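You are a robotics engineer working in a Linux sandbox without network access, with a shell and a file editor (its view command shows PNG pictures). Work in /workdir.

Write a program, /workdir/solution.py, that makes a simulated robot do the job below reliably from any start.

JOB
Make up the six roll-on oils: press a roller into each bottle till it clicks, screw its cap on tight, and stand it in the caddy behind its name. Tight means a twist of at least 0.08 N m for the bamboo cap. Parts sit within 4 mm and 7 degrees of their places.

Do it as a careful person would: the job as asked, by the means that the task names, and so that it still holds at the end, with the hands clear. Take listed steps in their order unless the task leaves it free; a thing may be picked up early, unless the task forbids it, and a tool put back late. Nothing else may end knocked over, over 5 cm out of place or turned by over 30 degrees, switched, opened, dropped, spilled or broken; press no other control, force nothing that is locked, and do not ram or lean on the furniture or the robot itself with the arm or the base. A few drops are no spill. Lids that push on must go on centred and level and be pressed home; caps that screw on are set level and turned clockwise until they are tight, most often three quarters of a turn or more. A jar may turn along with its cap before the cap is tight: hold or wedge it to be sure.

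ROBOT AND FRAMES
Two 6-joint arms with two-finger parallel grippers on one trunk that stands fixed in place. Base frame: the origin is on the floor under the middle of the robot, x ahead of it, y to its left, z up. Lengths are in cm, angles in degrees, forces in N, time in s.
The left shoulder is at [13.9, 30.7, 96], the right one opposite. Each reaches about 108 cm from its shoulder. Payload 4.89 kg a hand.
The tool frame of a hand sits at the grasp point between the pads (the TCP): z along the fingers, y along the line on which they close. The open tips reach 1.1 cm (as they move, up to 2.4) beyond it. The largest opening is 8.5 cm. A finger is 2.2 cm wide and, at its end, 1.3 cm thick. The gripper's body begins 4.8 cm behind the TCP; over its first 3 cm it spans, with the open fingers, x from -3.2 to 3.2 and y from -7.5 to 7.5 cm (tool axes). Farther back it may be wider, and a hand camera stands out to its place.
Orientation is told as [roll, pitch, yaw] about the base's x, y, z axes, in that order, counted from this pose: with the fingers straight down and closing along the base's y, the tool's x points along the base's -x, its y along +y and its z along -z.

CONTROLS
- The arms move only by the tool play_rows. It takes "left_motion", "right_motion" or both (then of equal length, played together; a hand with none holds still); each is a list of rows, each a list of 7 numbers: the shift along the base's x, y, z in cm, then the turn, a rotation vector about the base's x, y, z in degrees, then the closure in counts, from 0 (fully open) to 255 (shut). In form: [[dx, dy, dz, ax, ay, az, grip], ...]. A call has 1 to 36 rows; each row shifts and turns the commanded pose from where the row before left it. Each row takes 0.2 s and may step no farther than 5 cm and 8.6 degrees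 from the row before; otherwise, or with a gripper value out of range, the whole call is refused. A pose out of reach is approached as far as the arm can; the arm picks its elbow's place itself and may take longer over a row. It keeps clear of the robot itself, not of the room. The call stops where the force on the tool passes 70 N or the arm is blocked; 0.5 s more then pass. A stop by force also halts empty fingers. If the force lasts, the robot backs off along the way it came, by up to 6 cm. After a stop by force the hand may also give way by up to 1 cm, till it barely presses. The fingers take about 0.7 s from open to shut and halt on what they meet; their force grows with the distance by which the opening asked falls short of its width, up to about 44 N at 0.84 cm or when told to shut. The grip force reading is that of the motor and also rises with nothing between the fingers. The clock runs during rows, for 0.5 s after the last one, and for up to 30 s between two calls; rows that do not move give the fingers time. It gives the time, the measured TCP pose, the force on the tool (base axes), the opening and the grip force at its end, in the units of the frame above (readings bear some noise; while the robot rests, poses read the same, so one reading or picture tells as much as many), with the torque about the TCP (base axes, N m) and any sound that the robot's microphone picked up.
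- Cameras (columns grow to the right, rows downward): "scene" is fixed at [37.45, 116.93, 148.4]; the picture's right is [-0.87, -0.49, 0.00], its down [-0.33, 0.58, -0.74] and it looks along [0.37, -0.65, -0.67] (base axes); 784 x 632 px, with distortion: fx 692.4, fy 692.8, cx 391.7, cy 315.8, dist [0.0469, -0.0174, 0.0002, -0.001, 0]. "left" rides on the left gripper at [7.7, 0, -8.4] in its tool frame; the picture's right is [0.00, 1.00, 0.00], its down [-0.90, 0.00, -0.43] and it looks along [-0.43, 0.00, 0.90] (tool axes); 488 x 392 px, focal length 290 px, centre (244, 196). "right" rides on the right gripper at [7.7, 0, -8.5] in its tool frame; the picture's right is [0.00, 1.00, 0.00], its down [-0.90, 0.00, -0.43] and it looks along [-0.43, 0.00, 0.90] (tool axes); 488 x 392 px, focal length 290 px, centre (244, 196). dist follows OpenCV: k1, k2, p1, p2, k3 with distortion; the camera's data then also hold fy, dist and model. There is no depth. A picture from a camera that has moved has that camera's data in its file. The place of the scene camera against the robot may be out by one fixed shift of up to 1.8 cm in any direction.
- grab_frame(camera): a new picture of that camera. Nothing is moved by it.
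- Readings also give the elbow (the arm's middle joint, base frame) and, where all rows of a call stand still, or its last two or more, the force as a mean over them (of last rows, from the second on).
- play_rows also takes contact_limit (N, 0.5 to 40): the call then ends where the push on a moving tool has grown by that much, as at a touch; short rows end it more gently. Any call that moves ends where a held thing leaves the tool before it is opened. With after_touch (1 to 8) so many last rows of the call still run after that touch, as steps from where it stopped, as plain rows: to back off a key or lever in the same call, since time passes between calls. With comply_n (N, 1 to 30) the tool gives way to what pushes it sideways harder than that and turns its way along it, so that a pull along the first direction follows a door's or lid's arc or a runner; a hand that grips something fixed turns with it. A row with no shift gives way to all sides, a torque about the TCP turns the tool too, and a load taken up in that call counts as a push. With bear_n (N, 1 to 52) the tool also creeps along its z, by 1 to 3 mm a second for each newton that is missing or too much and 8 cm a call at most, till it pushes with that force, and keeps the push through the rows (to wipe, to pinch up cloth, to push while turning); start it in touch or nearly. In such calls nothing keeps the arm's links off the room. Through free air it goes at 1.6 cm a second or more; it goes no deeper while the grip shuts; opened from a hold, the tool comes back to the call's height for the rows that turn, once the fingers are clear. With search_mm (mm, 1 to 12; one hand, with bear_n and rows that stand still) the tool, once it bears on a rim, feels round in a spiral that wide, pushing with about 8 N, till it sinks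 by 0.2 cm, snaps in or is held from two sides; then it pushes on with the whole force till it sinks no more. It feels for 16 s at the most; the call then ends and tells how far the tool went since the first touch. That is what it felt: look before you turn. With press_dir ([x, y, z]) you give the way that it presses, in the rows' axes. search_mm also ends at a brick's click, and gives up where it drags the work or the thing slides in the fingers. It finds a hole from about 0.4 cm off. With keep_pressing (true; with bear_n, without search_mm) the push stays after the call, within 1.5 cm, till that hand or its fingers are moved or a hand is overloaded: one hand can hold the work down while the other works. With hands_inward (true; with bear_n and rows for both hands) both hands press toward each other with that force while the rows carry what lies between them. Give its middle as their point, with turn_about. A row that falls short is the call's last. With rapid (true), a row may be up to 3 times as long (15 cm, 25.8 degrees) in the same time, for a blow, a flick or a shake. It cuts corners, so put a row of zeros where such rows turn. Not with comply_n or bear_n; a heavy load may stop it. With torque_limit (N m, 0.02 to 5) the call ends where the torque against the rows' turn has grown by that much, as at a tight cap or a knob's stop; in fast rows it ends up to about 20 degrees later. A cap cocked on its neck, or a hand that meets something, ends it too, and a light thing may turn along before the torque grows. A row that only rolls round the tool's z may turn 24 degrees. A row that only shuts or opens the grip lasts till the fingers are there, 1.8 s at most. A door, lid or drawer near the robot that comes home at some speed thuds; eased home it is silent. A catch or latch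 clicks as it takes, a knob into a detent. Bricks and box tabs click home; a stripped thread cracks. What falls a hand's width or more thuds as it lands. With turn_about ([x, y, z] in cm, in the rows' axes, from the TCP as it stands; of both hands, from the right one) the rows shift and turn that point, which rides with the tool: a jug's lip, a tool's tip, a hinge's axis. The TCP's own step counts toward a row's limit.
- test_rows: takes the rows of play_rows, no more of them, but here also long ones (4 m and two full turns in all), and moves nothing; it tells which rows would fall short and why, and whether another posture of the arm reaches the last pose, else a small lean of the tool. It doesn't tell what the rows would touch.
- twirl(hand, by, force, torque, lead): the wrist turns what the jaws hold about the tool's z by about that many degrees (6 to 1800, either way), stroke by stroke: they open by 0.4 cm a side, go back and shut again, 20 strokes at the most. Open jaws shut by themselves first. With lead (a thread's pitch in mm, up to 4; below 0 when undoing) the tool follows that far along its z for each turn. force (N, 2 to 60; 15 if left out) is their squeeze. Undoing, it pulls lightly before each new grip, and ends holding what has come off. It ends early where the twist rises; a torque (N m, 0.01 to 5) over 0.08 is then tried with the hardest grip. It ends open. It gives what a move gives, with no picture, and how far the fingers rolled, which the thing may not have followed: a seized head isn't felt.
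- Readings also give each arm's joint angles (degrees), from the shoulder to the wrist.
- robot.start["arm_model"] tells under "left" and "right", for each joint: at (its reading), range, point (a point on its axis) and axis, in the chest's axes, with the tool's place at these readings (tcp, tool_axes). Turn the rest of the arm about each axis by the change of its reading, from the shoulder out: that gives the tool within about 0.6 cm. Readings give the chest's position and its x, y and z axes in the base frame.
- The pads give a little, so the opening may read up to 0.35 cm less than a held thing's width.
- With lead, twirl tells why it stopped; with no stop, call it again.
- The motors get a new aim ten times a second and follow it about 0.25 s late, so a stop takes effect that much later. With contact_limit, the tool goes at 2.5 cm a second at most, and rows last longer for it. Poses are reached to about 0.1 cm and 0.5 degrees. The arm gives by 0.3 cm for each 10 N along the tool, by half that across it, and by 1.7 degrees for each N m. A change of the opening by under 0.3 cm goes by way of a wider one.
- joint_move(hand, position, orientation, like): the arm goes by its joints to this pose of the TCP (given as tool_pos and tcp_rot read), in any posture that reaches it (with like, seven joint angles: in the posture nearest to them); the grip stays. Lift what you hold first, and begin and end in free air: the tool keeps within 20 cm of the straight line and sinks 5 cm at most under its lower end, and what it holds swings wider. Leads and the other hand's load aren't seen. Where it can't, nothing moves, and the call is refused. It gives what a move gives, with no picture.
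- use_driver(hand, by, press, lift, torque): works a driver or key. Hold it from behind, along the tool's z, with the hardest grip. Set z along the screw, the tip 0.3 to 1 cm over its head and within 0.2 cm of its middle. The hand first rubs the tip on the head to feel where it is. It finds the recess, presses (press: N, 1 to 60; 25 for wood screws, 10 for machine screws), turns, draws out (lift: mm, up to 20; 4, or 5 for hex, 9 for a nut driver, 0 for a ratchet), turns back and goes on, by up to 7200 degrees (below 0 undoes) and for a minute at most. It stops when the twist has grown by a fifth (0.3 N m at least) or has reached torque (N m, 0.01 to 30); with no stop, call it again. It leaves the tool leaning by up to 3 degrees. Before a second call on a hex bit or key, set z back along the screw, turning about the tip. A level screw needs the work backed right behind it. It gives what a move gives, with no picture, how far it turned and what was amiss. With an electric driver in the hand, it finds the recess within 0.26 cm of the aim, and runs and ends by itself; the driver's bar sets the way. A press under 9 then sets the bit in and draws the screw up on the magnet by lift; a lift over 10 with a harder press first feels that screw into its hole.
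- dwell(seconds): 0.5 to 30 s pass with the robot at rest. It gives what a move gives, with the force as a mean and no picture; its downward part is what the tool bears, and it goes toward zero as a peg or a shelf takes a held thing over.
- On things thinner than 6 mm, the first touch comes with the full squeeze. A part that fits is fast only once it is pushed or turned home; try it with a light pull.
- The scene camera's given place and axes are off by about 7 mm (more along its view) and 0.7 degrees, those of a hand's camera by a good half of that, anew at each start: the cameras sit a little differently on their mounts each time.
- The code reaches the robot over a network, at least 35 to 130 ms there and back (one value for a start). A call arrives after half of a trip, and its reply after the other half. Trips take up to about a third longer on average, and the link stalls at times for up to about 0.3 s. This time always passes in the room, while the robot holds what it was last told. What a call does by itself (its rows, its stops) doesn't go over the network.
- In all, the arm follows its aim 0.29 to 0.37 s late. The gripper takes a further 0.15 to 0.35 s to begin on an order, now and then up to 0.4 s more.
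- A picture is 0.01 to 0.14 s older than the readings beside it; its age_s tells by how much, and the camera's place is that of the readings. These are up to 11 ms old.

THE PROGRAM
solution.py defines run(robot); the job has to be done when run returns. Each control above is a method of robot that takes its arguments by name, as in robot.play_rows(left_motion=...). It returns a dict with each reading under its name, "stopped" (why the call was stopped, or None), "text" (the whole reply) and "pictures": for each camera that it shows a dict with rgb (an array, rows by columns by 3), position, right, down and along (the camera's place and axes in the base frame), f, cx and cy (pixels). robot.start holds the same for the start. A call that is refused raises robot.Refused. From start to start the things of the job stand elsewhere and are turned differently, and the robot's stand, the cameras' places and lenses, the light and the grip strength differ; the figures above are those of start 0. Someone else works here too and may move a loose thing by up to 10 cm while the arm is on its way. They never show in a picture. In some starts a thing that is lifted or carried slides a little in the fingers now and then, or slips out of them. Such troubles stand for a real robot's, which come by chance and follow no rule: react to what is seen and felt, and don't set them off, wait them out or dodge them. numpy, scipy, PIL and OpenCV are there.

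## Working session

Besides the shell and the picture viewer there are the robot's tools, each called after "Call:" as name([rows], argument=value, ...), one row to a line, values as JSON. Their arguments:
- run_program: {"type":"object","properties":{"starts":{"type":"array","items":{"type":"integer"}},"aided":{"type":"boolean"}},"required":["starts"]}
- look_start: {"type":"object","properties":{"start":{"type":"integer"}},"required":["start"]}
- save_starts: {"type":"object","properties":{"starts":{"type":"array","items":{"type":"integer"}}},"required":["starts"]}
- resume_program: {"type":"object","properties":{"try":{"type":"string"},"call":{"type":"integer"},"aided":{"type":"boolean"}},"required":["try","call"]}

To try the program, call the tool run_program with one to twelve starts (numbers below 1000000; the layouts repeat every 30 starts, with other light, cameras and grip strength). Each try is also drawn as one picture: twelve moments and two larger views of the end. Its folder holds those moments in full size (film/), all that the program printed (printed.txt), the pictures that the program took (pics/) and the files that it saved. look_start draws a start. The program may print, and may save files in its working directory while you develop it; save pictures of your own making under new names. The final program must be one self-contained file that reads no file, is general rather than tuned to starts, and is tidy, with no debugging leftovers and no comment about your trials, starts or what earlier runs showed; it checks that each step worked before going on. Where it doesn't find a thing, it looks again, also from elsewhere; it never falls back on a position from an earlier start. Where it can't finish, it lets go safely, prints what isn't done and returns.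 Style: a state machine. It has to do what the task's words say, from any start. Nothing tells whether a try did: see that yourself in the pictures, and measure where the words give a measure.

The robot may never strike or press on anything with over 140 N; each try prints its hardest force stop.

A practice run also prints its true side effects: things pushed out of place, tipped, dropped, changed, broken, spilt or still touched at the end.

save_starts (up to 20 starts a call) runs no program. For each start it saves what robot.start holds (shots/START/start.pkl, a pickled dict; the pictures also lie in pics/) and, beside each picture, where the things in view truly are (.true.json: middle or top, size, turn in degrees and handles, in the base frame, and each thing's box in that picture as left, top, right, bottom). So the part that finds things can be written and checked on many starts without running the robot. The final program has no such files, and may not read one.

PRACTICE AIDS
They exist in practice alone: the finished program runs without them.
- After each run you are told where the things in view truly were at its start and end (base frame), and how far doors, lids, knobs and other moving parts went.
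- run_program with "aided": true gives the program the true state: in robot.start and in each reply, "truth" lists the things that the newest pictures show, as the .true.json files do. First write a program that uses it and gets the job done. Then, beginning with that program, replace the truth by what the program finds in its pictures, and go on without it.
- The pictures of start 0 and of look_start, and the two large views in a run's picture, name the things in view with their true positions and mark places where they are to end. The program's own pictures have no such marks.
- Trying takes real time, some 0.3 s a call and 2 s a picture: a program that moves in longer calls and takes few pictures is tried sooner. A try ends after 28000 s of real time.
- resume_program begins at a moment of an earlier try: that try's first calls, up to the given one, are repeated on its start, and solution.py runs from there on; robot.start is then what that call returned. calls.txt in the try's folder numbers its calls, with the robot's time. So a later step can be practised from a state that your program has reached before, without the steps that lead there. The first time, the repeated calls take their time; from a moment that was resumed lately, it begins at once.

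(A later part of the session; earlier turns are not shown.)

```bash
cd /workdir && cat src/d_hands.py src/z_dev.py x_drop.py dry5.py dry6.py
```

```text
# ------------------------------------------------------------------------------------------- hands

STILL = np.zeros(6)


class Hand:
    """Moves one hand and keeps its latest readings."""

    def __init__(self, robot, side):
        self.robot, self.side, self.reading = robot, side, robot.start
        self.closure = 0
        self.load = None  # the part that it carries, in the tool frame
        self.clicked = False

    def read(self, name):
        return self.reading[f"{self.side}_{name}"]

    @property
    def pose(self):
        axes = Rotation.from_euler("xyz", self.read("tcp_rot"), degrees=True).as_matrix() @ DOWN
        return Pose(np.array(self.read("tool_pos")), axes)

    @property
    def opening(self):
        return self.read("gripper_width")

    def boxes(self):
        """The space that the hand takes with its load, or at any opening if it has none."""
        if self.load is None:
            return np.vstack([hand_boxes(WIDE_OPEN), [((-1.5, -5.9, -4.8), (1.5, 5.9, 2.5))]])
        points = self.load.surface()
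        return np.vstack([hand_boxes(self.opening), [(points.min(0), points.max(0))]])

    def surface(self):
        return self.pose.to_base(np.vstack([box_points(box, 1.3) for box in hand_boxes(self.opening)]))

    def play(self, rows, **options):
        """Play rows of shift and turn. Tells whether a limit among the options ended them."""
        for first in range(0, len(rows), 36):
            motion = [[*map(float, row), self.closure] for row in rows[first:first + 36]]
            self.reading = self.robot.play_rows(**{f"{self.side}_motion": motion}, **options)
            self.clicked |= any("heard" in line and "snap" in line for line in self.reading["text"].splitlines())
            stop = self.reading["stopped"]
            if self.load and self.opening < 1.4 * RADIUS[self.load.kind]:
                kind, self.load = self.load.kind, None
                raise Mishap(f"the {kind} is no longer in the fingers")
            if stop and (not options or "passed its limit" in stop or "left the tool" in stop):
                raise Mishap(stop)
            if stop:
                return True
        return False

    def follow(self, poses, step=4.5, **options):
        """Go straight from pose to pose, in rows of that length at most, and come to rest."""
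        rows, last = [], self.pose
        for pose in poses:
            change = last.change_to(pose)
            count = int(max(np.linalg.norm(change[:3]) / step, np.linalg.norm(change[3:]) / 8.4)) + 1
            rows += [change / count] * count
            last = pose
        return self.play(rows + [STILL] * 2, **options)

    def settle(self, goal):
        """Bring the foot of the load, or else the pads, to their place at a pose that the hand is nearly in."""
        point = self.load.at(0) if self.load else 1.5 * Z
        for _ in range(3):
            miss = goal.to_base(point) - self.pose.to_base(point)
            if np.linalg.norm(miss) > 2:
                raise Mishap(f"the {self.side} hand didn't get to its place")
            if (np.abs(miss) < [0.06, 0.06, 0.09]).all():
                return
            self.play([np.r_[0.8 * miss, 0, 0, 0], STILL])

    def approach(self, goal):
        """Go straight to a pose, ready to stop at a touch, and settle there."""
        if np.linalg.norm(self.pose.change_to(goal)[3:]) > 10:
            raise Mishap(f"the {self.side} hand didn't turn as far as it should")
        if self.follow([goal], 0.5, contact_limit=4):
            if np.linalg.norm(self.pose.position - goal.position) > 0.5:
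                raise Mishap(f"the {self.side} hand met something on its way")
            goal = goal.shifted(Z * (self.pose.position[2] + 0.1 - goal.position[2]))
        self.settle(goal)

    def feel_down(self, goal, start, force=3):
        """Sink slowly from that high above a pose till the load bears. Gives the height above the pose."""
        raised = goal.shifted(Z * start)
        if self.pose.position[2] < raised.position[2]:
            self.follow([self.pose.shifted(Z * (raised.position[2] - self.pose.position[2])), raised])
        self.approach(raised)
        self.follow([self.pose.shifted(-Z * (start + 1))], 0.15, contact_limit=force)
        return self.pose.position[2] - goal.position[2]

    def feel_round(self, width, force):
        """Bear down on a rim and spiral out to that width, in mm, till the load finds its way in."""
        self.play([STILL] * 4, bear_n=force, search_mm=width, press_dir=[0, 0, -1])

    def insert(self, goals, start, seated, width):
        """Try the load at each of these poses in turn. Tells whether it got within that height of one."""
        for goal in goals:
            if self.feel_down(goal, start) > seated:
                self.feel_round(width, 5)
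            if self.pose.position[2] - goal.position[2] < seated:
                return True
        return False

    def spin(self, degrees, **options):
        """Roll an upright hand, clockwise below zero. Tells whether a limit ended it."""
        count = int(abs(degrees) / 22) + 1
        return self.play([np.r_[0, 0, 0, 0, 0, degrees / count]] * count, **options)

    def set_jaws(self, opening):
        closure = int(np.clip(round(255 * (1 - opening / WIDE_OPEN)), 0, 255))
        if closure != self.closure:
            self.closure = closure
            self.play([STILL])

    def squeeze(self, kind, opening=0.0):
        self.set_jaws(opening)
        if not -0.4 < self.opening - 2 * RADIUS[kind] < 0.25:
            raise Mishap(f"the {self.side} fingers didn't close on the {kind}")

    def take_up(self, part):
        """Note that a part rides with the hand from now on. The pads have centred it between them."""
        pose, flat = self.pose, [1, 0, 1]
        self.load = Part(part.kind, pose.to_tool(part.middle) * flat, unit(part.axis @ pose.axes * flat), part.colour)

    def let_go(self):
        """Open the fingers a little. Gives the part as it is left."""
        part, self.load = self.load.carried_by(self.pose), None
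        self.set_jaws(2 * RADIUS[part.kind] + CLOSE_PLAY)
        return part

    def photograph(self):
        """A picture of the hand's camera, and the shapes of what the hand itself hides in it."""
        shapes = [box_points(box) for box in finger_boxes(self.opening)] + (self.load.pieces() if self.load else [])
        picture = self.robot.grab_frame(camera=self.side)["pictures"][self.side]
        return picture, [self.pose.to_base(shape) for shape in shapes]


class Vise(Hand):
    """The right hand. It reaches in level from beyond the table's edge and holds a bottle low on its body."""
    BEARING, OPENING, INSET, BACK = 30.0, 4.6, 4.5, 10.0
    AXES = attitude(BEARING, 82) @ turn(Z, 180)
    CROSS_YAWS = (BEARING - 90, BEARING + 90)  # at these the left hand closes across the vise's own closing
    SPAN = np.arange(12.0, 36.1)  # the stretch of the edge that it can serve, in y
    POSTURE = [37.6, 60.1, 0.0, 70.7, 30.7, -82.7, -1.3]

    def __init__(self, robot):
        super().__init__(robot, "right")
        self.engaged = False

    def grip_pose(self, spot, back=0.0):
        return Pose(spot + 3.2 * Z - (1.2 + back) * self.AXES[:, 2], self.AXES)

    def unfold(self):
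        """Turn the hand level in the free air in front of the table."""
        self.follow([Pose(np.array([48.0, 5.0, 100.0]), DOWN)])
        ready = Pose(np.array([50.0, 12.0, 88.0]), self.AXES)
        self.reading = self.robot.joint_move(hand=self.side, position=ready.position.tolist(),
                                             orientation=ready.angles.tolist(), like=self.POSTURE)
        self.settle(ready)

    def stand_by(self, spot):
        self.set_jaws(self.OPENING)
        self.follow([self.grip_pose(spot, self.BACK)])

    def clamp(self, bottle):
        """Close on a standing bottle. Gives the place of its foot, which the pads have centred between them."""
        foot, self.engaged = bottle.at(0), True
        self.approach(self.grip_pose(foot))
        self.squeeze(bottle.kind)
        across = unit(self.pose.axes[:, 1] * [1, 1, 0])
        return foot + across * ((self.pose.to_base(1.2 * Z) - foot) @ across)

    def release(self):
        if self.engaged:
            self.set_jaws(self.OPENING)
            self.follow([self.pose.shifted(-self.BACK * self.AXES[:, 2])], 2.0)
            self.engaged = False




# ======== development harness
import pickle, time, traceback
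np.set_printoptions(precision=2, suppress=True, linewidth=200)
_LOG = open('log.txt', 'w', buffering=1)
def NOTE(*a): print(*[round(float(x), 3) if isinstance(x, (float, np.floating)) else x for x in a], file=_LOG)
class Proxy:
    def __init__(s, r):
        s.r, s.start, s.Refused, s.last, s.n, s.truth, s.recs, s.state = r, r.start, r.Refused, r.start, 0, r.start.get('truth') or [], [], ''
    def note(s, name, h, kw, r):
        s.n += 1; s.last = r
        extra = [l[:140] for l in r['text'].split('\n') if not l.startswith(('left_', 'right_', 'chest', 'clock', 'left joints', 'right joints', 'truth'))]
        NOTE(f"  #{s.n} t{r['clock']}", h[0], name, r[h + '_tool_pos'], r[h + '_tcp_rot'], 'F', r[h + '_ft_force'], 'Tz', r[h + '_wrist_torque'][2], 'w', r[h + '_gripper_width'], r[h + '_gripper_force'], kw or '', extra or '')
        return r
    def play_rows(s, **kw):
        h = 'left' if 'left_motion' in kw else 'right'
        return s.note(f"{len(kw[h + '_motion'])}r", h, {k: v for k, v in kw.items() if 'motion' not in k}, s.r.play_rows(**kw))
    def __getattr__(s, name): return lambda **kw: s.note(name, kw.get('hand', 'left'), '', getattr(s.r, name)(**kw))
    def grab_frame(s, camera):
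        r = s.r.grab_frame(camera=camera); s.n += 1; p = r['pictures'][camera]; s.truth = r.get('truth') or []
        s.recs.append(dict(tag=s.state, n=s.n, pic={k: v for k, v in p.items() if k != 'rgb'}, png=cv2.imencode('.png', p['rgb'])[1], last={k: v for k, v in s.last.items() if k not in ('pictures', 'truth', 'text')}, truth=s.truth))
        return r
    def near(s, part):
        c = [t for t in s.truth if {'oil': 'bottle'}.get(part.kind, part.kind) in t['name']]
        if not c: return None
        t = min(c, key=lambda t: np.linalg.norm(part.middle - t['centre']))
        return t['name'][:6], 'err', part.middle - t['centre'], 'tilt', t['tilt']
def _wrap(name):
    f = getattr(Job, name)
    def g(job):
        r = job.hand.robot; r.state = name; t0 = time.process_time()
        if name != 'choose': NOTE('==', name, f'call {r.n}', job.scene.work and job.scene.work.colour, job.target and (job.target.kind, job.target.colour, job.target.middle))
        try: out = f(job)
        except Exception as e:
            NOTE('!! MISHAP', name, repr(e))
            if not isinstance(e, Mishap): NOTE(traceback.format_exc())
            raise
        sc = job.scene
        if name == 'survey':
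            NOTE('SCENE', [sum(p.kind == k for p in sc.parts) for k in SHAPES], 'table', sc.table, 'edge', sc.edge, 'mount', job.mount, sc.caddy, 'stowed', sc.stowed, 'fallen', [p for p in sc.parts if not p.upright], 'cpu', time.process_time() - t0)
        if name == 'inspect': NOTE('FOUND', job.target and (job.target.kind, job.target.colour, job.target.middle, round(job.target.tilt), r.near(job.target)), 'cpu', time.process_time() - t0)
        if name == 'gauge': NOTE('TABLE', sc.table, job.mount)
        if name == 'clamp': NOTE('WORK', job.scene.work.middle)
        if name in ('survey', 'inspect'): r.recs[-1]['job'] = pickle.dumps(dict(mount=job.mount, table=sc.table, caddy=sc.caddy and vars(sc.caddy), parts=[vars(p) for p in sc.parts]))
        return out
    setattr(Job, name, g)
for _s in State:
    _wrap(_s.name.lower())
_feel = Hand.feel_down
def _feel2(s, goal, start, force=3):
    h = _feel(s, goal, start, force); NOTE('FEEL', s.load and s.load.kind, h, 'xy', (s.pose.position - goal.position)[:2], 'lean', round(upright_lean(goal.axes[2])), 'click', s.clicked); return h
Hand.feel_down = _feel2
_run = run
def run(robot):
    p = Proxy(robot); t0 = time.time()
    try: _run(p)
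    finally:
        pickle.dump(p.recs, open('recs.pkl', 'wb')); NOTE('REAL', time.time() - t0, 'cpu', time.process_time())
MAX_MISHAPS = 10
_play = Hand.play
_st = dict(rng=None, drops=0)
def _play2(s, rows, **options):
    s.robot.drop_at = None
    if s.load and not options and len(rows) > 10 and s.robot.state in ('clamp', 'stow', 'seat_cap', 'press_roller'):
        if _st['rng'] is None:
            _st['rng'] = np.random.default_rng(int(s.robot.start['pictures']['scene']['rgb'].astype(int).sum()))
        rng = _st['rng']
        if _st['drops'] < 3 and rng.random() < {'bottle': .2, 'oil': .17, 'cap': .12, 'roller': .03}[s.load.kind]:
            _st['drops'] += 1
            s.robot.drop_at = (int(rng.integers(1, min(len(rows) - 6, 11))), int(255 * (1 - (2 * RADIUS[s.load.kind] + .5) / 8.5)))
            NOTE('STAGED DROP', s.load.kind, s.load.colour, s.robot.drop_at, len(rows), s.pose.position)
    return _play(s, rows, **options)
Hand.play = _play2
Proxy.drop_at = None
_pr = Proxy.play_rows
def _pr2(s, **kw):
    if s.drop_at:
        k, c = s.drop_at; s.drop_at = None
        rows = kw['left_motion'][:k + 7]
        for r in rows[k:k + 5]: r[6] = c
        kw['left_motion'] = rows + [[0, 0, 0, 0, 0, 0, 255]] * 4
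    return _pr(s, **kw)
Proxy.play_rows = _pr2
# whole job, kinematic, with random fallen parts
src=open('dry.py').read(); exec(src[:src.index('for d in DIRS')])
rng=np.random.default_rng(int(sys.argv[1])+int(sys.argv[2]))
import collections
def nudge(j):
    nd=j.room(j.target.floor,j.target).nudging(j.target)
    if not nd: raise S.Mishap('UNREACHABLE')
    j.target.middle=j.target.middle+nd[1]/2; return S.State.CHOOSE
S.Job.nudge=nudge
for d in DIRS[int(sys.argv[1])::2]:
  for rep in range(2):
    sc=pickle.load(open(d+'/scene.pkl','rb')); r=Fake(); j=S.Job(r); LEAN=[]; CL=[]
    parts=[p for p in sc.parts if p.upright]; info=[]
    for k in range(2):
        old=parts.pop(rng.integers(len(parts)-k)); kind=old.kind
        tree=S.KDTree(sc.obstacles(parts)[:,:2])
        while True:
            tilt=135 if kind=='roller' and rng.random()<.4 else 90
            p=S.Part(kind,np.r_[old.middle[:2]+rng.normal(0,6,2),sc.table+(S.RADIUS[kind] if tilt==90 else .9)],S.turn(S.Z,rng.uniform(0,360))@S.turn(S.Y,tilt)@S.Z,old.colour,sc.table)
            if tree.query(p.surface()[:,:2])[0].min()>.3 and 61<p.middle[0]<99: break
        parts.append(p); info.append((kind,tilt,p.middle[:2].round().tolist(),round(S.bearing(p.axis))))
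    j.truth=parts
    def ff(v,j=j,sc=sc):
        for k in ('table','edge','inland','card','caddy','board'): setattr(j.scene,k,getattr(sc,k))
        return True
    j.scene.find_table=j.scene.find_card=lambda f:None; j.scene.find_fixtures=ff; j.parts_are_missing=lambda:False
    st=S.State.PREPARE; seq=[]; t0=time.time(); res=''
    while st is not S.State.FINISH and len(seq)<220:
        STATE=st.name
        try: was=st; st=getattr(j,st.name.lower())(); seq.append(st.name)
        except S.Mishap as e: res=f'MISHAP {st} {e} {j.target}'; break
        if was is S.State.SURVEY: j.truth=[]
    c=collections.Counter(seq)
    print(d[5:],len(seq),'stowed',len(j.scene.stowed),'T/M/N',c['TIDY'],c['MAKE_ROOM'],c['NUDGE'],'cpu',round(time.time()-t0),r.bad and r.why,info,res,flush=True)
src=open('dry.py').read(); exec(src[:src.index('for d in DIRS')])
for d,kind,tilt,xy,b in [('runs/009_start9','roller',135,(97,49),-87),('runs/009_start14','roller',90,(97,69),-75),('runs/009_start8','roller',90,(79,71),-128)]:
    sc=pickle.load(open(d+'/scene.pkl','rb')); r=Fake(); j=S.Job(r); LEAN=[]; CL=[]; STATE=''
    for k in ('table','edge','inland','card','caddy','board','parts'): setattr(j.scene,k,getattr(sc,k))
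    j.vise.unfold()
    p=S.Part(kind,np.r_[xy,sc.table+(S.RADIUS[kind] if tilt==90 else .9)],S.turn(S.Z,b)@S.turn(S.Y,tilt)@S.Z,'',sc.table)
    print(d,sc.caddy,[(q.kind,q.middle[:2]) for q in sc.parts if p.distance(q.middle)<6]); j.scene.parts.append(p)
    for i in range(14):
        g=j.grasp_for(p); nd=j.room(p.floor,p).nudging(p)
        print('  ',p.middle[:2],round(S.apart(p.middle,S.ARM_BASE),1),round(sc.caddy.distance(p.middle),1),g and g.lean,nd and nd[1][:2])
        if g or not nd: break
        p.middle=p.middle+nd[1]/2
```

```bash
cd /workdir && cat src/e_job.py
```

```text
# --------------------------------------------------------------------------------------------- job

State = Enum("State", "PREPARE SURVEY GAUGE CHOOSE INSPECT MAKE_ROOM NUDGE TIDY CLAMP PRESS_ROLLER SEAT_CAP "
                      "SCREW_CAP STOW RECOVER FINISH")
Stage = IntEnum("Stage", "BARE ROLLER_IN CAP_ON TIGHT")

# Where the camera is aimed in a survey, and the yaw of the hand. The turned views serve its calibration.
SURVEY = ([(72, y, 0) for y in range(8, 99, 18)] + [(90, y, 0) for y in range(100, 11, -22)]
          + [(90, 42, -90), (90, 60, 90), (88, 52, 150)])
MAX_SEARCHES, MAX_FAILURES, MAX_MISHAPS, MAX_STEPS = 3, 7, 30, 400

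# A cap needs 0.08 N m. It has to bear well more than that, under a squeeze that slips before the thread strips.
SURE_TORQUE, CAP_SQUEEZE, LEAST_GRIP = 0.13, 2.0, 19.0
CAP_OPENING, CAP_PITCH, STROKE, LEAST_TURN = 3.6, 0.3, 295.0, 400.0


class Job:
    """The states of the job. Each does one step, checks it and gives the next state."""

    def __init__(self, robot):
        self.hand, self.vise, self.scene = Hand(robot, "left"), Vise(robot), Scene()
        self.mount = np.zeros(6)
        self.stages = dict.fromkeys(OILS, Stage.BARE)
        self.spot = None  # where the next bottle is to stand in the vise
        self.target = self.purpose = None  # the part to fetch next, and the state that it is wanted for
        self.searches = self.mishaps = 0
        self.setbacks = []  # the places at which a step has failed
        self.checked = False  # whether a survey has seen the caddy since the last oil went in

    # Looking and moving

    def room(self, level=None, without=None):
        """The room as the left hand finds it now."""
        things = [thing for thing in self.scene.things() if thing is not without]
        points = np.vstack([self.scene.obstacles(things), self.vise.surface()])
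        return Room(self.scene.table if level is None else level, points)

    def travel(self, goal):
        least_x = self.scene.edge + EDGE_MARGIN if self.hand.load else -np.inf
        self.hand.follow(self.room().route(self.hand.pose, goal, self.hand.boxes(), least_x))

    def look(self, target, yaw, distance):
        self.travel(self.room().viewpoint(target, yaw, distance, self.hand.boxes()))
        if not self.hand.load:
            self.hand.set_jaws(WIDE_OPEN)
        return self.hand.photograph()

    def views(self, shots):
        return [View(*shot, self.mount, self.scene.table) for shot in shots]

    def detect(self, views, area):
        """Bring the list of parts up to date, and note which bottles have a cap on."""
        scene = self.scene
        scene.parts = [part for part in scene.parts if not is_absent(part, views)]
        scene.detect(views, area, any(self.stages[colour] > Stage.BARE for colour in self.loose_colours()))
        for part in scene.parts:
            if part.kind == "bottle":
                self.stages[part.colour] = min(self.stages[part.colour], Stage.ROLLER_IN)
            elif part.kind == "oil" and self.stages[part.colour] == Stage.ROLLER_IN:
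                self.stages[part.colour] = Stage.CAP_ON

    def grasp_for(self, part):
        return self.room(part.floor, part).grasp(part)

    def close_on(self, part, grasp):
        if grasp is None:
            raise Mishap(f"there is no room to take the {part.kind}")
        self.travel(grasp.pose)
        self.hand.set_jaws(grasp.opening)
        self.hand.approach(grasp.pose)
        self.hand.squeeze(part.kind)

    def lift(self, part):
        """Take up the part in the fingers. Near the table's edge it stays low till a fall would end on the table."""
        self.hand.take_up(part)
        start = self.hand.pose.shifted(1.5 * Z)

        def worth(pose):
            inland = self.scene.inland[self.scene.cell(pose.position)]
            return min(inland, EDGE_MARGIN) - apart(pose.position, start.position) / 5

        end = max(self.room().slides(start, self.hand.boxes()), key=worth)
        if end is not start and self.hand.follow([start, end], 0.5, contact_limit=3):
            raise Mishap(f"the {part.kind} drags")

    def pick_target(self):
        self.close_on(self.target, self.grasp_for(self.target))
        self.scene.parts.remove(self.target)
        self.lift(self.target)

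    def bring(self, spots, yaws=YAWS, tilts=(0,), onto=None):
        """Carry the load to above the best of these spots. Gives the pose in which it would rest there."""
        for tilt in tilts:
            if goal := self.room(without=onto).placing(self.hand.load, spots, yaws, tilt):
                self.travel(goal)
                return goal
        raise Mishap(f"there is no room to set the {self.hand.load.kind} down")

    def set_down(self, goal):
        """Lower the load onto the table and let go. Gives the part as it is left."""
        if self.hand.feel_down(goal, MAX_SLIDE + 0.4) > MAX_SLIDE:
            self.setbacks.append(goal.position)
            raise Mishap(f"something is under the {self.hand.load.kind}")
        part = self.hand.let_go()
        if part.tilt < 10:
            return standing(part.kind, np.r_[part.at(0)[:2], self.scene.table], part.colour)
        return replace(part, floor=self.scene.table)

    def open_spots(self):
        """Free places in the left hand's reach; first the roomy ones that are far from the edge and from setbacks."""
        spots, inland = self.scene.plane(0)[::8, ::8].reshape(-1, 3), self.scene.inland[::8, ::8].ravel()
        space = KDTree(np.vstack([self.room().points, *self.setbacks])[:, :2]).query(spots[:, :2])[0]
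        calm = np.min([apart(spots, place) for place in self.setbacks], 0, initial=16)
        worth = np.minimum(space, 9) + np.minimum(inland, EDGE_MARGIN) + calm
        worth -= apart(spots, self.hand.pose.position) / 25
        free = (space > 3.5) & (inland > 2 * self.vise.INSET) & (apart(spots, ARM_BASE) < 82)
        return spots[free][np.argsort(-worth[free])]

    def put_aside(self):
        """Set the load down in the open, upright if the grip and the room allow it."""
        goal = self.bring(self.open_spots(), tilts=resting_tilts(self.hand.load.axis))
        self.scene.parts.append(self.set_down(goal))

    # Deciding

    def loose_colours(self):
        return [colour for colour in OILS if colour not in self.scene.stowed]

    def failures(self, part):
        return sum(part.distance(place) < 1.5 for place in self.setbacks)

    def loose(self, *kinds):
        """The loose parts of these kinds that aren't given up; those near the caddy first, since it fills up."""
        parts = [part for part in self.scene.parts if part.kind in kinds and self.failures(part) < MAX_FAILURES]
        return sorted(parts, key=lambda part: (self.failures(part), self.scene.caddy.distance(part.middle)))

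    def parts_are_missing(self):
        stages = [self.stages[colour] for colour in self.loose_colours()]
        return (len(self.loose("bottle", "oil")) < len(stages) - bool(self.scene.work)
                or len(self.loose("roller")) < sum(stage < Stage.ROLLER_IN for stage in stages)
                or len(self.loose("cap")) < sum(stage < Stage.CAP_ON for stage in stages))

    def can_finish(self, bottle):
        stage = self.stages[bottle.colour]
        return (stage >= Stage.ROLLER_IN or self.loose("roller")) and (stage >= Stage.CAP_ON or self.loose("cap"))

    def gets_walled_in(self, part):
        """Whether a full caddy would bar the way to a part."""
        if self.scene.caddy.distance(part.middle) > 12:
            return False
        full = self.scene.obstacles([self.scene.in_hole(colour) for colour in OILS])
        return Room(part.floor, full).grasp(part) is None

    def find_spot(self, bottle):
        """Choose the freest place along the table's edge for the vise. Gives the parts that are in its way."""
        scene, boxes = self.scene, hand_boxes(self.vise.OPENING)
        rooms = {part: Room(scene.table, part.surface()) for part in scene.parts if part is not bottle}

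        def gaps(spot):
            return {part: min(room.gap(self.vise.grip_pose(spot), boxes, 6.0), part.distance(spot) - 3.5)
                    for part, room in rooms.items()}

        columns = [scene.cell(np.array([0, y]))[1] for y in self.vise.SPAN]
        spots = [scene.plane(0)[np.argmax(scene.inland[:, column] > self.vise.INSET), column] for column in columns]
        spots = [spot for spot in spots if scene.inland[scene.cell(spot)] > self.vise.INSET]
        self.spot = max(spots, key=lambda spot: min(gaps(spot).values(), default=0)
                        - abs(spot[1] - self.vise.SPAN.mean()) / 10)
        return [part for part, gap in gaps(self.spot).items() if gap < 0.8]

    def fetch(self, parts, purpose):
        """Go on with the first of these parts that the hand can get at, or else with the very first."""
        self.target, self.purpose = next(filter(self.grasp_for, parts), parts[0]), purpose
        return State.INSPECT

    # States

    def prepare(self):
        self.vise.unfold()
        return State.SURVEY

    def survey(self):
        """Look over the whole table; each further search does so from other places."""
        scene, (shift, twist) = self.scene, ((0, 0), (9, 50), (-5, -50))[self.searches % 3]
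        shots = [self.look(np.array([x, y + shift, scene.table]), yaw or twist, 32) for x, y, yaw in SURVEY]
        if scene.caddy is None:
            self.mount, features = calibrate([picture for picture, _ in shots])
            scene.find_table(features)
            scene.find_card(features)
        views = self.views(shots)
        self.searches += 1
        if not scene.find_fixtures(views):
            return State.SURVEY if self.searches < MAX_SEARCHES else State.FINISH
        scene.stowed = [colour for colour in OILS
                        if self.stages[colour] == Stage.TIGHT and shows_cap(scene.in_hole(colour), views)]
        self.checked = True
        self.detect(views, True)
        return State.CHOOSE if scene.gauged else State.GAUGE

    def gauge(self):
        """Touch the table. What the pictures had its height wrong by is how far the camera sits out along the tool."""
        spot = self.open_spots()[0]
        goal = Pose(spot + Z * tip_reach(0), attitude(arm_bearing(spot), 0))
        self.travel(goal)
        self.hand.set_jaws(0)
        rise = self.hand.feel_down(goal, 1.5)
        self.scene.shift_up(rise)
        self.mount[:3] -= rise * np.array([0.0, CAMERA_AXIS[0], CAMERA_AXIS[2]])
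        self.scene.gauged = rise > -0.8
        return State.CHOOSE if self.scene.gauged else State.GAUGE

    def choose(self):
        if not self.loose_colours():
            return State.FINISH if self.checked else State.SURVEY
        if self.parts_are_missing() and self.searches < MAX_SEARCHES:
            return State.SURVEY
        return self.choose_for_work() if self.scene.work else self.choose_bottle()

    def choose_for_work(self):
        stage = self.stages[self.scene.work.colour]
        if not self.can_finish(self.scene.work):
            raise Mishap("a roller or a cap is missing")
        if stage == Stage.BARE:
            return self.fetch(self.loose("roller"), State.PRESS_ROLLER)
        if stage == Stage.ROLLER_IN:
            return self.fetch(self.loose("cap"), State.SEAT_CAP)
        return State.SCREW_CAP if stage == Stage.CAP_ON else State.STOW

    def choose_bottle(self):
        """With the vise empty: first put the table in order, then go on with the most advanced bottle."""
        bottles = sorted(filter(self.can_finish, self.loose("bottle", "oil")),
                         key=lambda bottle: (self.failures(bottle) // 2, -self.stages[bottle.colour]))
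        if not bottles:
            return State.FINISH
        parts = [part for part in self.scene.parts if self.failures(part) < 2]
        fallen = [part for part in parts if not part.upright and (self.grasp_for(part) or self.gets_walled_in(part))]
        if fallen:
            return self.fetch(fallen, State.CHOOSE)
        if hemmed := [part for part in parts if self.gets_walled_in(part) and self.grasp_for(part)]:
            return self.fetch(hemmed, State.TIDY)
        self.fetch(bottles, State.CLAMP)
        in_the_way = self.find_spot(self.target)
        return self.fetch(in_the_way, State.TIDY) if in_the_way else State.INSPECT

    def inspect(self):
        """Look at the target closely from three sides, and at what is around it."""
        part, scene = self.target, self.scene
        straight = arm_bearing(part.middle)
        way = 1 if arm_posture(self.hand.pose)[1] < 0 else -1
        views = self.views([self.look(part.middle, straight + way * yaw, 22) for yaw in (-110, 0, 110)])
        scene.parts.remove(part)
        self.detect(views, apart(scene.grid, part.middle) < 12)
        alike = [found for found in scene.parts if found.kind == part.kind and part.distance(found.middle) < 1.5]
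        self.target = min(alike, key=lambda found: apart(found.middle, part.middle), default=None)
        if self.target is None:
            self.searches = 0
            return State.CHOOSE
        if self.grasp_for(self.target) is None:
            return State.MAKE_ROOM
        return self.purpose if self.target.upright else State.TIDY

    def make_room(self):
        """The fingers can't get round the target. Move a neighbour aside, if that can help."""
        part, scene = self.target, self.scene
        self.setbacks.append(part.middle)
        fixed = scene.obstacles([thing for thing in scene.things() if thing not in scene.parts])
        near = [other for other in scene.parts if other is not part and part.distance(other.middle) < 8]
        if Room(part.floor, fixed).grasp(part) and any(map(self.grasp_for, near)):
            return self.fetch(sorted(near, key=lambda other: part.distance(other.middle)), State.TIDY)
        return State.NUDGE

    def nudge(self):
        """Roll the target a little way from what it lies against, or nearer to the arm."""
        nudging = self.room(self.target.floor, self.target).nudging(self.target)
        if nudging is None:
            raise Mishap(f"the hand can't get at the {self.target.kind}")
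        start, stroke = nudging
        self.travel(start)
        self.hand.set_jaws(0)
        if abs(self.hand.feel_down(start, 1.2, force=2)) > 0.7:
            raise Mishap(f"the fingertips didn't find the {self.target.kind}")
        self.hand.play([np.r_[stroke / 10, 0, 0, 0]] * 10 + [STILL] * 2, bear_n=2, press_dir=[0, 0, -1])
        self.target.middle = self.target.middle + stroke / 2
        return State.CHOOSE

    def tidy(self):
        """Move a part that has fallen or is badly placed into the open."""
        self.pick_target()
        self.put_aside()
        return State.CHOOSE

    def clamp(self):
        """Stand a bottle in the vise. The two hands close across each other, which tells its place both ways."""
        self.vise.stand_by(self.spot)
        self.pick_target()
        bottle = self.scene.work = self.set_down(self.bring([self.spot], self.vise.CROSS_YAWS))
        self.travel(self.hand.pose.shifted(Z * 12))
        self.scene.work = standing("oil", self.vise.clamp(bottle), bottle.colour)
        return State.CHOOSE

    def press_roller(self):
        hand, bottle = self.hand, self.scene.work
        self.pick_target()
        goal = self.bring([bottle.at(ROLLER_SEAT)], onto=bottle)
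        hand.clicked = False
        hand.feel_down(goal, 1.5, force=8)
        if not hand.clicked:
            hand.feel_round(5, 10)
        if not hand.clicked:
            raise Mishap("the roller didn't click in")
        self.stages[bottle.colour] = Stage.ROLLER_IN
        hand.let_go()
        return State.CHOOSE

    def seat_cap(self):
        """Set a cap over the roller and onto the neck."""
        hand, bottle = self.hand, self.scene.work
        self.pick_target()
        goal = self.bring([bottle.at(CAP_SEAT)], onto=bottle)
        if not hand.insert([goal] * 2, 2.6, 0.7, 6):
            raise Mishap("the cap doesn't go onto the neck")
        self.stages[bottle.colour] = Stage.CAP_ON
        hand.let_go()
        return State.CHOOSE

    def screw_cap(self):
        """Turn the cap stroke by stroke, centred on the bottle, till it has gone down its thread and is tight."""
        hand, cap = self.hand, cap_on(self.scene.work)
        first_yaw = arm_bearing(cap.middle) + STROKE / 2
        start = grasp_pose(cap, first_yaw, 0)
        self.travel(start)
        hand.set_jaws(CAP_OPENING)
        hand.approach(start)
        turned = twist = 0.0
        for _ in range(6):
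            hand.settle(start.shifted(-Z * min(turned / 360 * CAP_PITCH, 0.6)))
            hand.squeeze("cap", CAP_SQUEEZE)
            if hand.read("gripper_force") < LEAST_GRIP:
                hand.squeeze("cap")
            if hand.spin(-STROKE, bear_n=4, torque_limit=SURE_TORQUE):
                hand.play([np.r_[0, 0, 0, 0, 0, -2.5]] * 10 + [STILL] * 3)
                twist = hand.read("wrist_torque")[2]
            stroke = first_yaw - unwound_angles(hand.pose)[2]
            turned, sunk = turned + stroke, start.position[2] - hand.pose.position[2]
            hand.set_jaws(CAP_OPENING)
            if twist > SURE_TORQUE:
                break
            hand.spin(stroke)
        NOTE("screw", turned, twist, sunk)
        if twist < SURE_TORQUE or turned < LEAST_TURN or sunk < 0.3:
            self.take_cap_off()
            raise Mishap("the cap didn't take its thread")
        self.stages[self.scene.work.colour] = Stage.TIGHT
        return State.CHOOSE

    def take_cap_off(self):
        hand = self.hand
        for _ in range(3):
            hand.set_jaws(CAP_OPENING)
            hand.spin(arm_bearing(self.scene.work.middle) - STROKE / 2 - unwound_angles(hand.pose)[2])
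            hand.squeeze("cap")
            hand.spin(STROKE, bear_n=2)
        hand.take_up(cap_on(self.scene.work))
        self.stages[self.scene.work.colour] = Stage.ROLLER_IN

    def stow(self):
        """Take the oil at the lean that its hole asks for, and stand it in the caddy."""
        hand, scene, oil = self.hand, self.scene, self.scene.work
        at_hole = self.grasp_for(scene.in_hole(oil.colour))
        if at_hole is None:
            raise Mishap("there is no room at the caddy")
        self.vise.release()
        grasps = self.room(without=oil).grasps(oil, self.vise.CROSS_YAWS, [at_hole.lean])
        self.close_on(oil, best_of(grasps))
        self.scene.work = None
        self.lift(oil)
        name = scene.caddy.place(slot(oil.colour) * 0.6, NAME_ROW)
        shots = [self.look(name, arm_bearing(name), 24)]
        yaw = self.bring([scene.in_hole(oil.colour).at(0)]).angles[2]
        caddy, fit = fit_caddy(scene.caddy, self.views(shots + [hand.photograph()]), 0)
        NOTE("caddy", caddy, fit, scene.caddy)
        if fit < FAIR_FIT["caddy"] or apart(caddy.top, scene.caddy.top) > 1:
            raise Mishap("the caddy isn't where it was")
        scene.caddy = caddy
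        goal = resting_pose(hand.load, scene.in_hole(oil.colour).at(0), yaw, 0)
        goals = [goal] + [goal.shifted(0.45 * heading(yaw + way)) for way in (0, 180, 60, 240, 120, 300)]
        if not hand.insert(goals, HOLE_DEPTH + MAX_SLIDE, HOLE_DEPTH - 0.6, 2):
            raise Mishap("the oil doesn't go into its hole")
        hand.let_go()
        scene.stowed.append(oil.colour)
        self.checked = False
        return State.CHOOSE

    def clear_hands(self):
        """Put down what the left hand carries, raise it and take the vise away."""
        if self.hand.load:
            self.put_aside()
        self.hand.set_jaws(max(self.hand.opening, min(self.hand.opening + 1.0, 4.0)))
        self.travel(self.hand.pose.shifted(Z * max(0.0, self.scene.table + 18 - self.hand.pose.position[2])))
        self.vise.release()
        self.scene.work = None

    def recover(self):
        """Get both hands free and begin again from what a new survey shows."""
        self.mishaps += 1
        if self.mishaps > MAX_MISHAPS:
            return State.FINISH
        if self.target:
            self.setbacks.append(self.target.middle)
        self.clear_hands()
        self.scene.parts, self.searches, self.target = [], 0, None
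        return State.SURVEY

    def finish(self):
        try:
            self.clear_hands()
            self.travel(Pose(np.array([self.scene.edge, 55.0, self.scene.table + 30]), DOWN))
        except (Mishap, self.hand.robot.Refused) as trouble:
            print(f"The hands aren't clear: {trouble}.")
        left_to_do = ("roller, cap and caddy", "cap and caddy", "tightening and caddy", "caddy")
        for colour in self.loose_colours():
            print(f"Not done for the {colour} oil: {left_to_do[self.stages[colour] - 1]}.")
        print(f"{len(self.scene.stowed)} of {len(OILS)} oils are made up and stand in the caddy.")


def run(robot):
    job, state = Job(robot), State.PREPARE
    for _ in range(MAX_STEPS):
        try:
            state = getattr(job, state.name.lower())()
        except (Mishap, robot.Refused) as trouble:
            print(f"{state.name}: {trouble}.")
            state = State.RECOVER
        if state is State.FINISH:
            break
    job.finish()
```

```bash
cd /workdir && diff -r src_ctx5 src; cat dry.py; cat o0.txt o1.txt | cut -c1-220
```

```text
diff -r src_ctx5/a_base.py src/a_base.py
47a48,51
> class Mishap(Exception):
>     """A step didn't go as it should."""
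> 
> 
173c177
<         return min(self.distance(other.middle) / RADIUS[self.kind], other.distance(self.middle) / RADIUS[other.kind]) < 1
---
>         return self.distance(other.middle) < RADIUS[self.kind] or other.distance(self.middle) < RADIUS[other.kind]
diff -r src_ctx5/b_vision.py src/b_vision.py
48a49,50
>     if len(pairs) < 20:
>         raise Mishap("the pictures show too little")
253c255
<         self.work = None  # the bottle in the vise
---
>         self.work = None  # the bottle in the vise, at the size that it has with its cap
283c285
<         return self.grid + Z * (self.table + height)
---
>         return self.grid + np.multiply.outer(self.table + height, Z)
348,363c350,357
<         """The height of what a part at this place would rest on."""
<         for block in (self.caddy, self.board):
<             if block is not None and block.covers(point):
<                 return block.top[2]
<         return self.table
< 
<     def peaks(self, views, kind, area):
<         """The places where the views agree on the colour of a kind of part, the best first."""
<         name, height, smooth = {"roller": ("roller", 1.0, 0.3), "cap": ("cap", 1.5, 0.6)}.get(kind, ("dark", 2.0, 0.6))
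<         points = self.plane(height)
<         for block in filter(None, (self.caddy, self.board)):
<             if kind == "roller":
<                 points[block.covers(points), 2] += block.size[2] - 0.4
<             elif kind == "cap" or block is self.caddy:
<                 area = area & ~block.covers(points, 0.3)
<         votes = np.zeros(area.shape)
---
>         """The height of what a part that shows at this point would rest on."""
>         if self.caddy.covers(point) or point[2] > self.caddy.top[2]:
>             return self.caddy.top[2]
>         return self.board.top[2] if self.board and self.board.covers(point) else self.table
> 
>     def peaks(self, views, name, height, area):
>         """The places at a height above the table where the views agree on a colour, the best first."""
>         points, votes = self.plane(height), np.zeros(area.shape)
365c359
<         votes = ndimage.gaussian_filter(np.maximum(votes, 0), smooth / self.CELL)
---
>         votes = ndimage.gaussian_filter(np.maximum(votes, 0), (0.3 if name == "roller" else 0.6) / self.CELL)
368a363,374
>     def candidates(self, views, area, any_capped):
>         """Kinds of part, and the places at which they may be. An oil that is on the caddy shows by its cap."""
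>         from_caddy = self.caddy.distance(self.grid)
>         from_board = self.board.distance(self.grid) if self.board else np.inf
>         bottles = ("bottle", "oil") if any_capped else ("bottle",)
>         yield bottles, self.peaks(views, "dark", 2.0, area & (from_caddy > 0.3))
>         for height in (LENGTH["oil"] - 1.5, RADIUS["oil"]) if any_capped else ():
>             yield ("oil",), self.peaks(views, "cap", CADDY_SIZE[2] + height, area & (from_caddy < 3))
>         yield ("cap",), self.peaks(views, "cap", 1.5, area & (from_caddy > 0.3) & (from_board > 0.3))
>         height = np.where(from_caddy < 0, CADDY_SIZE[2] + 0.6, np.where(from_board < 0, BOARD_HEIGHT + 0.6, 1.0))
>         yield ("roller",), self.peaks(views, "roller", height, area)
> 
427,428c433,434
<         for kinds in (("bottle", "oil") if any_capped else ("bottle",), ("cap",), ("roller",)):
<             for point in self.peaks(views, kinds[0], area & (self.inland > 1.2)):
---
>         for kinds, points in self.candidates(views, area & (self.inland > 1.2), any_capped):
>             for point in points:
diff -r src_ctx5/c_plan.py src/c_plan.py
65,66c65,66
< def cap_on(bottle, seat):
<     return standing("cap", bottle.at(seat))
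---
> def cap_on(bottle):
>     return standing("cap", bottle.at(CAP_SEAT))
149c149
<     def placing(self, load, spots, tilt=0, yaws=YAWS):
---
>     def placing(self, load, spots, yaws, tilt):
155,156c155,156
<             merit = self.merit(pose, opening) - rank / 40
<             if tilt:
---
>             merit = self.merit(pose, opening) - rank / 60
>             if tilt and merit > -np.inf:
158c158
<                 merit += self.merit(grasp_pose(laid, bearing(-laid.axis), LEANS[-1]), opening)
---
>                 merit += max(self.merit(grasp_pose(laid, bearing(-laid.axis), LEANS[-1]), opening), -10)
166,167c166,167
<             space = self.tree.query(part.surface() + 2 * way)[0].min()
<             return min(space, 3.5) - max(apart(part.middle + 2 * way, ARM_BASE), 84) / 2
---
>             space = KDTree(self.points[:, :2]).query((part.surface() + 2 * way)[:, :2])[0].min()
>             return min(space, 3.5) - 5 * (space < 0.5) - max(apart(part.middle + 2 * way, ARM_BASE), 84) / 2
diff -r src_ctx5/d_hands.py src/d_hands.py
6,9d5
< class Mishap(Exception):
<     """A step didn't go as it should."""
< 
< 
124c120
<             raise Mishap(f"the {self.side} fingers didn't close on a {kind}")
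---
>             raise Mishap(f"the {self.side} fingers didn't close on the {kind}")
172,174c168,170
<         """Close on a standing bottle. Gives it as it stands then, centred between the pads."""
<         self.engaged = True
<         self.approach(self.grip_pose(bottle.at(0)))
---
>         """Close on a standing bottle. Gives the place of its foot, which the pads have centred between them."""
>         foot, self.engaged = bottle.at(0), True
>         self.approach(self.grip_pose(foot))
176,178c172,173
<         pose = self.pose
<         across = unit(pose.axes[:, 1] * [1, 1, 0])
<         return replace(bottle, middle=bottle.middle + across * ((pose.to_base(1.2 * Z) - bottle.middle) @ across))
---
>         across = unit(self.pose.axes[:, 1] * [1, 1, 0])
>         return foot + across * ((self.pose.to_base(1.2 * Z) - foot) @ across)
diff -r src_ctx5/e_job.py src/e_job.py
10c10
< MAX_SEARCHES, MAX_MISHAPS, MAX_STEPS = 3, 30, 400
---
> MAX_SEARCHES, MAX_FAILURES, MAX_MISHAPS, MAX_STEPS = 3, 7, 30, 400
67c67
<             raise Mishap(f"there is no room to take a {part.kind}")
---
>             raise Mishap(f"there is no room to take the {part.kind}")
76c76
<         start = self.hand.pose.shifted(Z)
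---
>         start = self.hand.pose.shifted(1.5 * Z)
91c91
<     def bring(self, spots, tilt=0, yaws=YAWS, onto=None):
---
>     def bring(self, spots, yaws=YAWS, tilts=(0,), onto=None):
93,97c93,97
<         goal = self.room(without=onto).placing(self.hand.load, spots, tilt, yaws)
<         if goal is None:
<             raise Mishap(f"there is no room to set a {self.hand.load.kind} down")
<         self.travel(goal)
<         return goal
---
>         for tilt in tilts:
>             if goal := self.room(without=onto).placing(self.hand.load, spots, yaws, tilt):
>                 self.travel(goal)
>                 return goal
>         raise Mishap(f"there is no room to set the {self.hand.load.kind} down")
110,112c110,111
<         """Places well within the table and the left hand's reach; those near it with space around them first."""
<         spots = self.scene.plane(0)[::12, ::12][self.scene.inland[::12, ::12] > EDGE_MARGIN]
<         spots = spots[apart(spots, ARM_BASE) < 82]
---
>         """Free places in the left hand's reach; first the roomy ones that are far from the edge and from setbacks."""
>         spots, inland = self.scene.plane(0)[::8, ::8].reshape(-1, 3), self.scene.inland[::8, ::8].ravel()
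114,115c113,117
<         order = np.argsort(apart(spots, self.hand.pose.position) / 25 - np.minimum(space, 9))
<         return spots[order[space[order] >= min(6.0, space.max())][:40]]
---
>         calm = np.min([apart(spots, place) for place in self.setbacks], 0, initial=16)
>         worth = np.minimum(space, 9) + np.minimum(inland, EDGE_MARGIN) + calm
>         worth -= apart(spots, self.hand.pose.position) / 25
>         free = (space > 3.5) & (inland > 2 * self.vise.INSET) & (apart(spots, ARM_BASE) < 82)
>         return spots[free][np.argsort(-worth[free])]
118,119c120,121
<         """Set the load down in the open, upright if the grip allows it."""
<         goal = self.bring(self.open_spots(), resting_tilts(self.hand.load.axis)[0])
---
>         """Set the load down in the open, upright if the grip and the room allow it."""
>         goal = self.bring(self.open_spots(), tilts=resting_tilts(self.hand.load.axis))
131,132c133,134
<         """The loose parts of these kinds; the nearest to the caddy first, since it fills up around them."""
<         parts = [part for part in self.scene.parts if part.kind in kinds]
---
>         """The loose parts of these kinds that aren't given up; those near the caddy first, since it fills up."""
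>         parts = [part for part in self.scene.parts if part.kind in kinds and self.failures(part) < MAX_FAILURES]
233c235,236
<         if fallen := [part for part in parts if not part.upright]:
---
>         fallen = [part for part in parts if not part.upright and (self.grasp_for(part) or self.gets_walled_in(part))]
>         if fallen:
249,250c252,253
<         self.target = next((found for found in scene.parts
<                             if found.kind == part.kind and part.distance(found.middle) < 1.5), None)
---
>         alike = [found for found in scene.parts if found.kind == part.kind and part.distance(found.middle) < 1.5]
>         self.target = min(alike, key=lambda found: apart(found.middle, part.middle), default=None)
260a264
>         self.setbacks.append(part.middle)
278,279c282,283
<         self.purpose = State.CHOOSE
<         return State.INSPECT
---
>         self.target.middle = self.target.middle + stroke / 2
>         return State.CHOOSE
291c295
<         self.scene.work = self.set_down(self.bring([self.spot], yaws=self.vise.CROSS_YAWS))
---
>         bottle = self.scene.work = self.set_down(self.bring([self.spot], self.vise.CROSS_YAWS))
293c297
<         self.scene.work = self.vise.clamp(self.scene.work)
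---
>         self.scene.work = standing("oil", self.vise.clamp(bottle), bottle.colour)
307d310
<         self.scene.work = standing("oil", bottle.at(0), bottle.colour)
324c327
<         hand, cap = self.hand, cap_on(self.scene.work, CAP_SEAT)
---
>         hand, cap = self.hand, cap_on(self.scene.work)
359c362
<         hand.take_up(cap_on(self.scene.work, CAP_SEAT))
---
>         hand.take_up(cap_on(self.scene.work))
from load import *
import traceback
S.NOTE=lambda *a:None
class Fake:
    class Refused(Exception): pass
    def __init__(s):
        s.p={'left':S.Pose(np.array([50.,56,106]),S.DOWN),'right':S.Pose(np.array([56.,1,102]),S.DOWN)}; s.w={'left':8.5,'right':8.5}; s.t=0; s.bad=0; s.start=s.rep(); s.turn=0
    def rep(s,stop=None,text=''):
        d=dict(stopped=stop,text=text)
        for h in s.p: d.update({h+'_tool_pos':s.p[h].position,h+'_tcp_rot':s.p[h].angles,h+'_gripper_width':s.w[h],h+'_wrist_torque':[0,0,.3],h+'_gripper_force':30})
        return d
    def play_rows(s,**kw):
        h='left' if 'left_motion' in kw else 'right'; rows=kw[h+'_motion']; assert len(rows)<=36; stop=None
        for r in rows:
            r=np.array(r); assert np.linalg.norm(r[:3])<=5 and (np.linalg.norm(r[3:6])<=8.6 or np.abs(r[:5]).max()==0),r
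            s.p[h]=S.Pose(s.p[h].position+r[:3],S.Rotation.from_rotvec(r[3:6],degrees=True).as_matrix()@s.p[h].axes); s.t+=.2
            if h=='left':
                a=S.arm_posture(s.p[h])
                if a[0]>81.4 or abs(a[1])>172: s.bad+=1; s.why=(STATE,s.p[h].position,s.p[h].angles,a[:2])
            if 'torque_limit' in kw:
                s.turn-=r[5]; s.p[h].position[2]+=r[5]/1200
                if s.turn>720: stop='torque'; s.turn=0; break
        s.t+=.6
        w=8.5*(1-rows[-1][6]/255); s.w[h]=max(w,s.thing if h=='left' else 2.6) if w<2.1 else w
        return s.rep(stop,'heard: snap')
    def joint_move(s,hand,position,orientation,like):
        s.p[hand]=S.Pose(np.array(position),S.Rotation.from_euler('xyz',orientation,degrees=True).as_matrix()@S.DOWN); return s.rep()
    def grab_frame(s,camera): s.t+=.2; return dict(pictures={camera:None})
sq=S.Hand.squeeze
def squeeze(s,kind,opening=0): s.robot.thing=2*S.RADIUS[kind]; sq(s,kind,opening)
S.Hand.squeeze=squeeze
def feel(s,goal,start,force=3): s.follow([goal]); LEAN.append(round(S.upright_lean(goal.axes[2]))); return 0
S.Hand.feel_down=feel
_co=S.Job.close_on
def co(s,part,g):
    if g: CL.append(f"{part.kind[0]}{g.lean}/{s.room(part.floor,part).clearance(g.pose,S.hand_boxes(g.opening)):.1f}")
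    _co(s,part,g)
S.Job.close_on=co
S.Job.gauge=lambda s:(setattr(s.scene,"gauged",True),S.State.CHOOSE)[1]
S.Job.views=lambda s,shots:[]
S.Job.detect=lambda s,v,a:s.scene.parts.append(s.target) if a is not True else s.scene.parts.extend(s.truth)
S.calibrate=lambda p:(np.zeros(6),None); S.shows_cap=lambda *a:True; S.fit_caddy=lambda c,v,f:(c,1)
for d in DIRS[int(sys.argv[1])::2]:
    sc=pickle.load(open(d+'/scene.pkl','rb')); r=Fake(); j=S.Job(r); j.truth=sc.parts; LEAN=[]; CL=[]
    def ff(v,j=j,sc=sc):
        for k in ('table','edge','inland','card','caddy','board'): setattr(j.scene,k,getattr(sc,k))
        return True
    j.scene.find_table=j.scene.find_card=lambda f:None; j.scene.find_fixtures=ff; j.parts_are_missing=lambda:False
    st=S.State.PREPARE; seq=[]; t0=time.time(); spots=[]
    while st is not S.State.FINISH and len(seq)<200:
        STATE=st.name
        if st is S.State.TIDY: print('  tidy',j.target.kind,j.target.middle,round(j.target.tilt),j.purpose)
        if st is S.State.CLAMP: spots.append(j.spot[:2].round().tolist())
        try: was=st; st=getattr(j,st.name.lower())(); seq.append(st)
        except S.Mishap as e: print('  MISHAP',st,e); break
        if st is S.State.NUDGE: print('  nudge',j.target); break
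        if was is S.State.SURVEY: j.truth=[]
    print(d,len(seq),'sim',round(r.t),'cpu',round(time.time()-t0),'bad',r.bad,r.bad and r.why,LEAN[3::4],[c for c in CL if float(c.split('/')[1])<1],spots[0],spots[-1])
007_start1 96 stowed 6 T/M/N 4 0 0 cpu 17 0 [('roller', 135, [72.0, 61.0], -67), ('cap', 90, [80.0, 38.0], -97)] 
007_start1 93 stowed 6 T/M/N 3 0 0 cpu 13 0 [('cap', 90, [63.0, 36.0], 1), ('cap', 90, [64.0, 27.0], -165)] 
007_start3 93 stowed 6 T/M/N 3 0 0 cpu 13 0 [('bottle', 90, [79.0, 48.0], -7), ('cap', 90, [83.0, 20.0], -112)] 
007_start3 96 stowed 6 T/M/N 4 0 0 cpu 13 0 [('roller', 135, [98.0, 54.0], 112), ('cap', 90, [81.0, 18.0], -24)] 
007_start5 78 stowed 5 T/M/N 3 0 0 cpu 13 0 [('cap', 90, [64.0, 33.0], -146), ('bottle', 90, [79.0, 44.0], -40)] 
007_start5 81 stowed 5 T/M/N 4 0 0 cpu 21 0 [('bottle', 90, [73.0, 50.0], -44), ('bottle', 90, [62.0, 57.0], -21)] 
009_start7 96 stowed 6 T/M/N 4 0 0 cpu 16 0 [('bottle', 90, [84.0, 57.0], 180), ('cap', 90, [70.0, 40.0], -2)] 
009_start7 93 stowed 6 T/M/N 3 0 0 cpu 13 0 [('cap', 90, [80.0, 32.0], 179), ('roller', 90, [61.0, 77.0], -96)] 
009_start9 220 stowed 0 T/M/N 2 70 70 cpu 15 0 [('roller', 90, [83.0, 61.0], -7), ('roller', 135, [97.0, 49.0], -87)] 
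009_start9 93 stowed 6 T/M/N 3 0 0 cpu 14 0 [('bottle', 90, [71.0, 56.0], -57), ('cap', 90, [88.0, 29.0], 155)] 
009_start11 81 stowed 5 T/M/N 4 0 0 cpu 15 0 [('roller', 90, [81.0, 60.0], -40), ('roller', 135, [62.0, 69.0], -161)] 
009_start11 81 stowed 5 T/M/N 4 0 0 cpu 13 0 [('roller', 90, [83.0, 95.0], -65), ('roller', 90, [92.0, 72.0], -161)] 
009_start13 81 stowed 5 T/M/N 4 0 0 cpu 14 0 [('bottle', 90, [78.0, 58.0], -64), ('cap', 90, [63.0, 29.0], 4)] 
009_start13 78 stowed 5 T/M/N 3 0 0 cpu 11 0 [('bottle', 90, [81.0, 51.0], 97), ('cap', 90, [97.0, 23.0], -176)] 
009_start15 81 stowed 5 T/M/N 4 0 0 cpu 15 0 [('cap', 90, [77.0, 26.0], 66), ('bottle', 90, [77.0, 44.0], -120)] 
009_start15 78 stowed 5 T/M/N 3 0 0 cpu 12 0 [('cap', 90, [70.0, 23.0], -50), ('roller', 135, [64.0, 66.0], -103)] 
007_start2 93 stowed 6 T/M/N 3 0 0 cpu 14 0 [('cap', 90, [80.0, 30.0], -18), ('cap', 90, [74.0, 19.0], -62)] 
007_start2 96 stowed 6 T/M/N 4 0 0 cpu 16 0 [('bottle', 90, [75.0, 67.0], -89), ('cap', 90, [84.0, 12.0], -76)] 
007_start4 93 stowed 6 T/M/N 3 0 0 cpu 12 0 [('bottle', 90, [84.0, 52.0], 145), ('cap', 90, [74.0, 18.0], -90)] 
007_start4 96 stowed 6 T/M/N 4 0 0 cpu 14 0 [('bottle', 90, [77.0, 68.0], -14), ('bottle', 90, [61.0, 47.0], 100)] 
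007_start6 78 stowed 5 T/M/N 3 0 0 cpu 11 0 [('roller', 90, [76.0, 106.0], -136), ('bottle', 90, [71.0, 66.0], -53)] 
007_start6 81 stowed 5 T/M/N 4 0 0 cpu 15 0 [('bottle', 90, [77.0, 31.0], -177), ('cap', 90, [84.0, 27.0], 53)] 
009_start8 220 stowed 0 T/M/N 0 0 0 cpu 77 0 [('cap', 90, [76.0, 45.0], -44), ('roller', 90, [79.0, 71.0], -128)] 
009_start8 93 stowed 6 T/M/N 3 0 0 cpu 13 0 [('bottle', 90, [66.0, 54.0], 77), ('roller', 90, [80.0, 67.0], -83)] 
009_start10 93 stowed 6 T/M/N 3 0 0 cpu 15 0 [('roller', 135, [67.0, 70.0], 152), ('bottle', 90, [71.0, 46.0], -68)] 
009_start10 93 stowed 6 T/M/N 3 0 0 cpu 14 0 [('bottle', 90, [79.0, 52.0], 26), ('cap', 90, [87.0, 18.0], -109)] 
009_start12 96 stowed 6 T/M/N 4 0 0 cpu 14 0 [('roller', 135, [87.0, 74.0], 164), ('bottle', 90, [79.0, 65.0], -98)] 
009_start12 96 stowed 6 T/M/N 4 0 0 cpu 14 0 [('cap', 90, [68.0, 52.0], 40), ('cap', 90, [78.0, 26.0], 113)] 
009_start14 220 stowed 0 T/M/N 0 72 72 cpu 13 0 [('roller', 90, [97.0, 69.0], -75), ('bottle', 90, [68.0, 41.0], 28)] 
009_start14 99 stowed 6 T/M/N 5 0 0 cpu 18 0 [('bottle', 90, [78.0, 56.0], -83), ('cap', 90, [71.0, 29.0], -13)] 
009_start16 75 stowed 5 T/M/N 2 0 0 cpu 9 0 [('cap', 90, [80.0, 10.0], 45), ('cap', 90, [76.0, 24.0], -110)] 
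009_start16 81 stowed 5 T/M/N 4 0 0 cpu 14 0 [('cap', 90, [69.0, 20.0], -21), ('cap', 90, [88.0, 28.0], -87)] 
```

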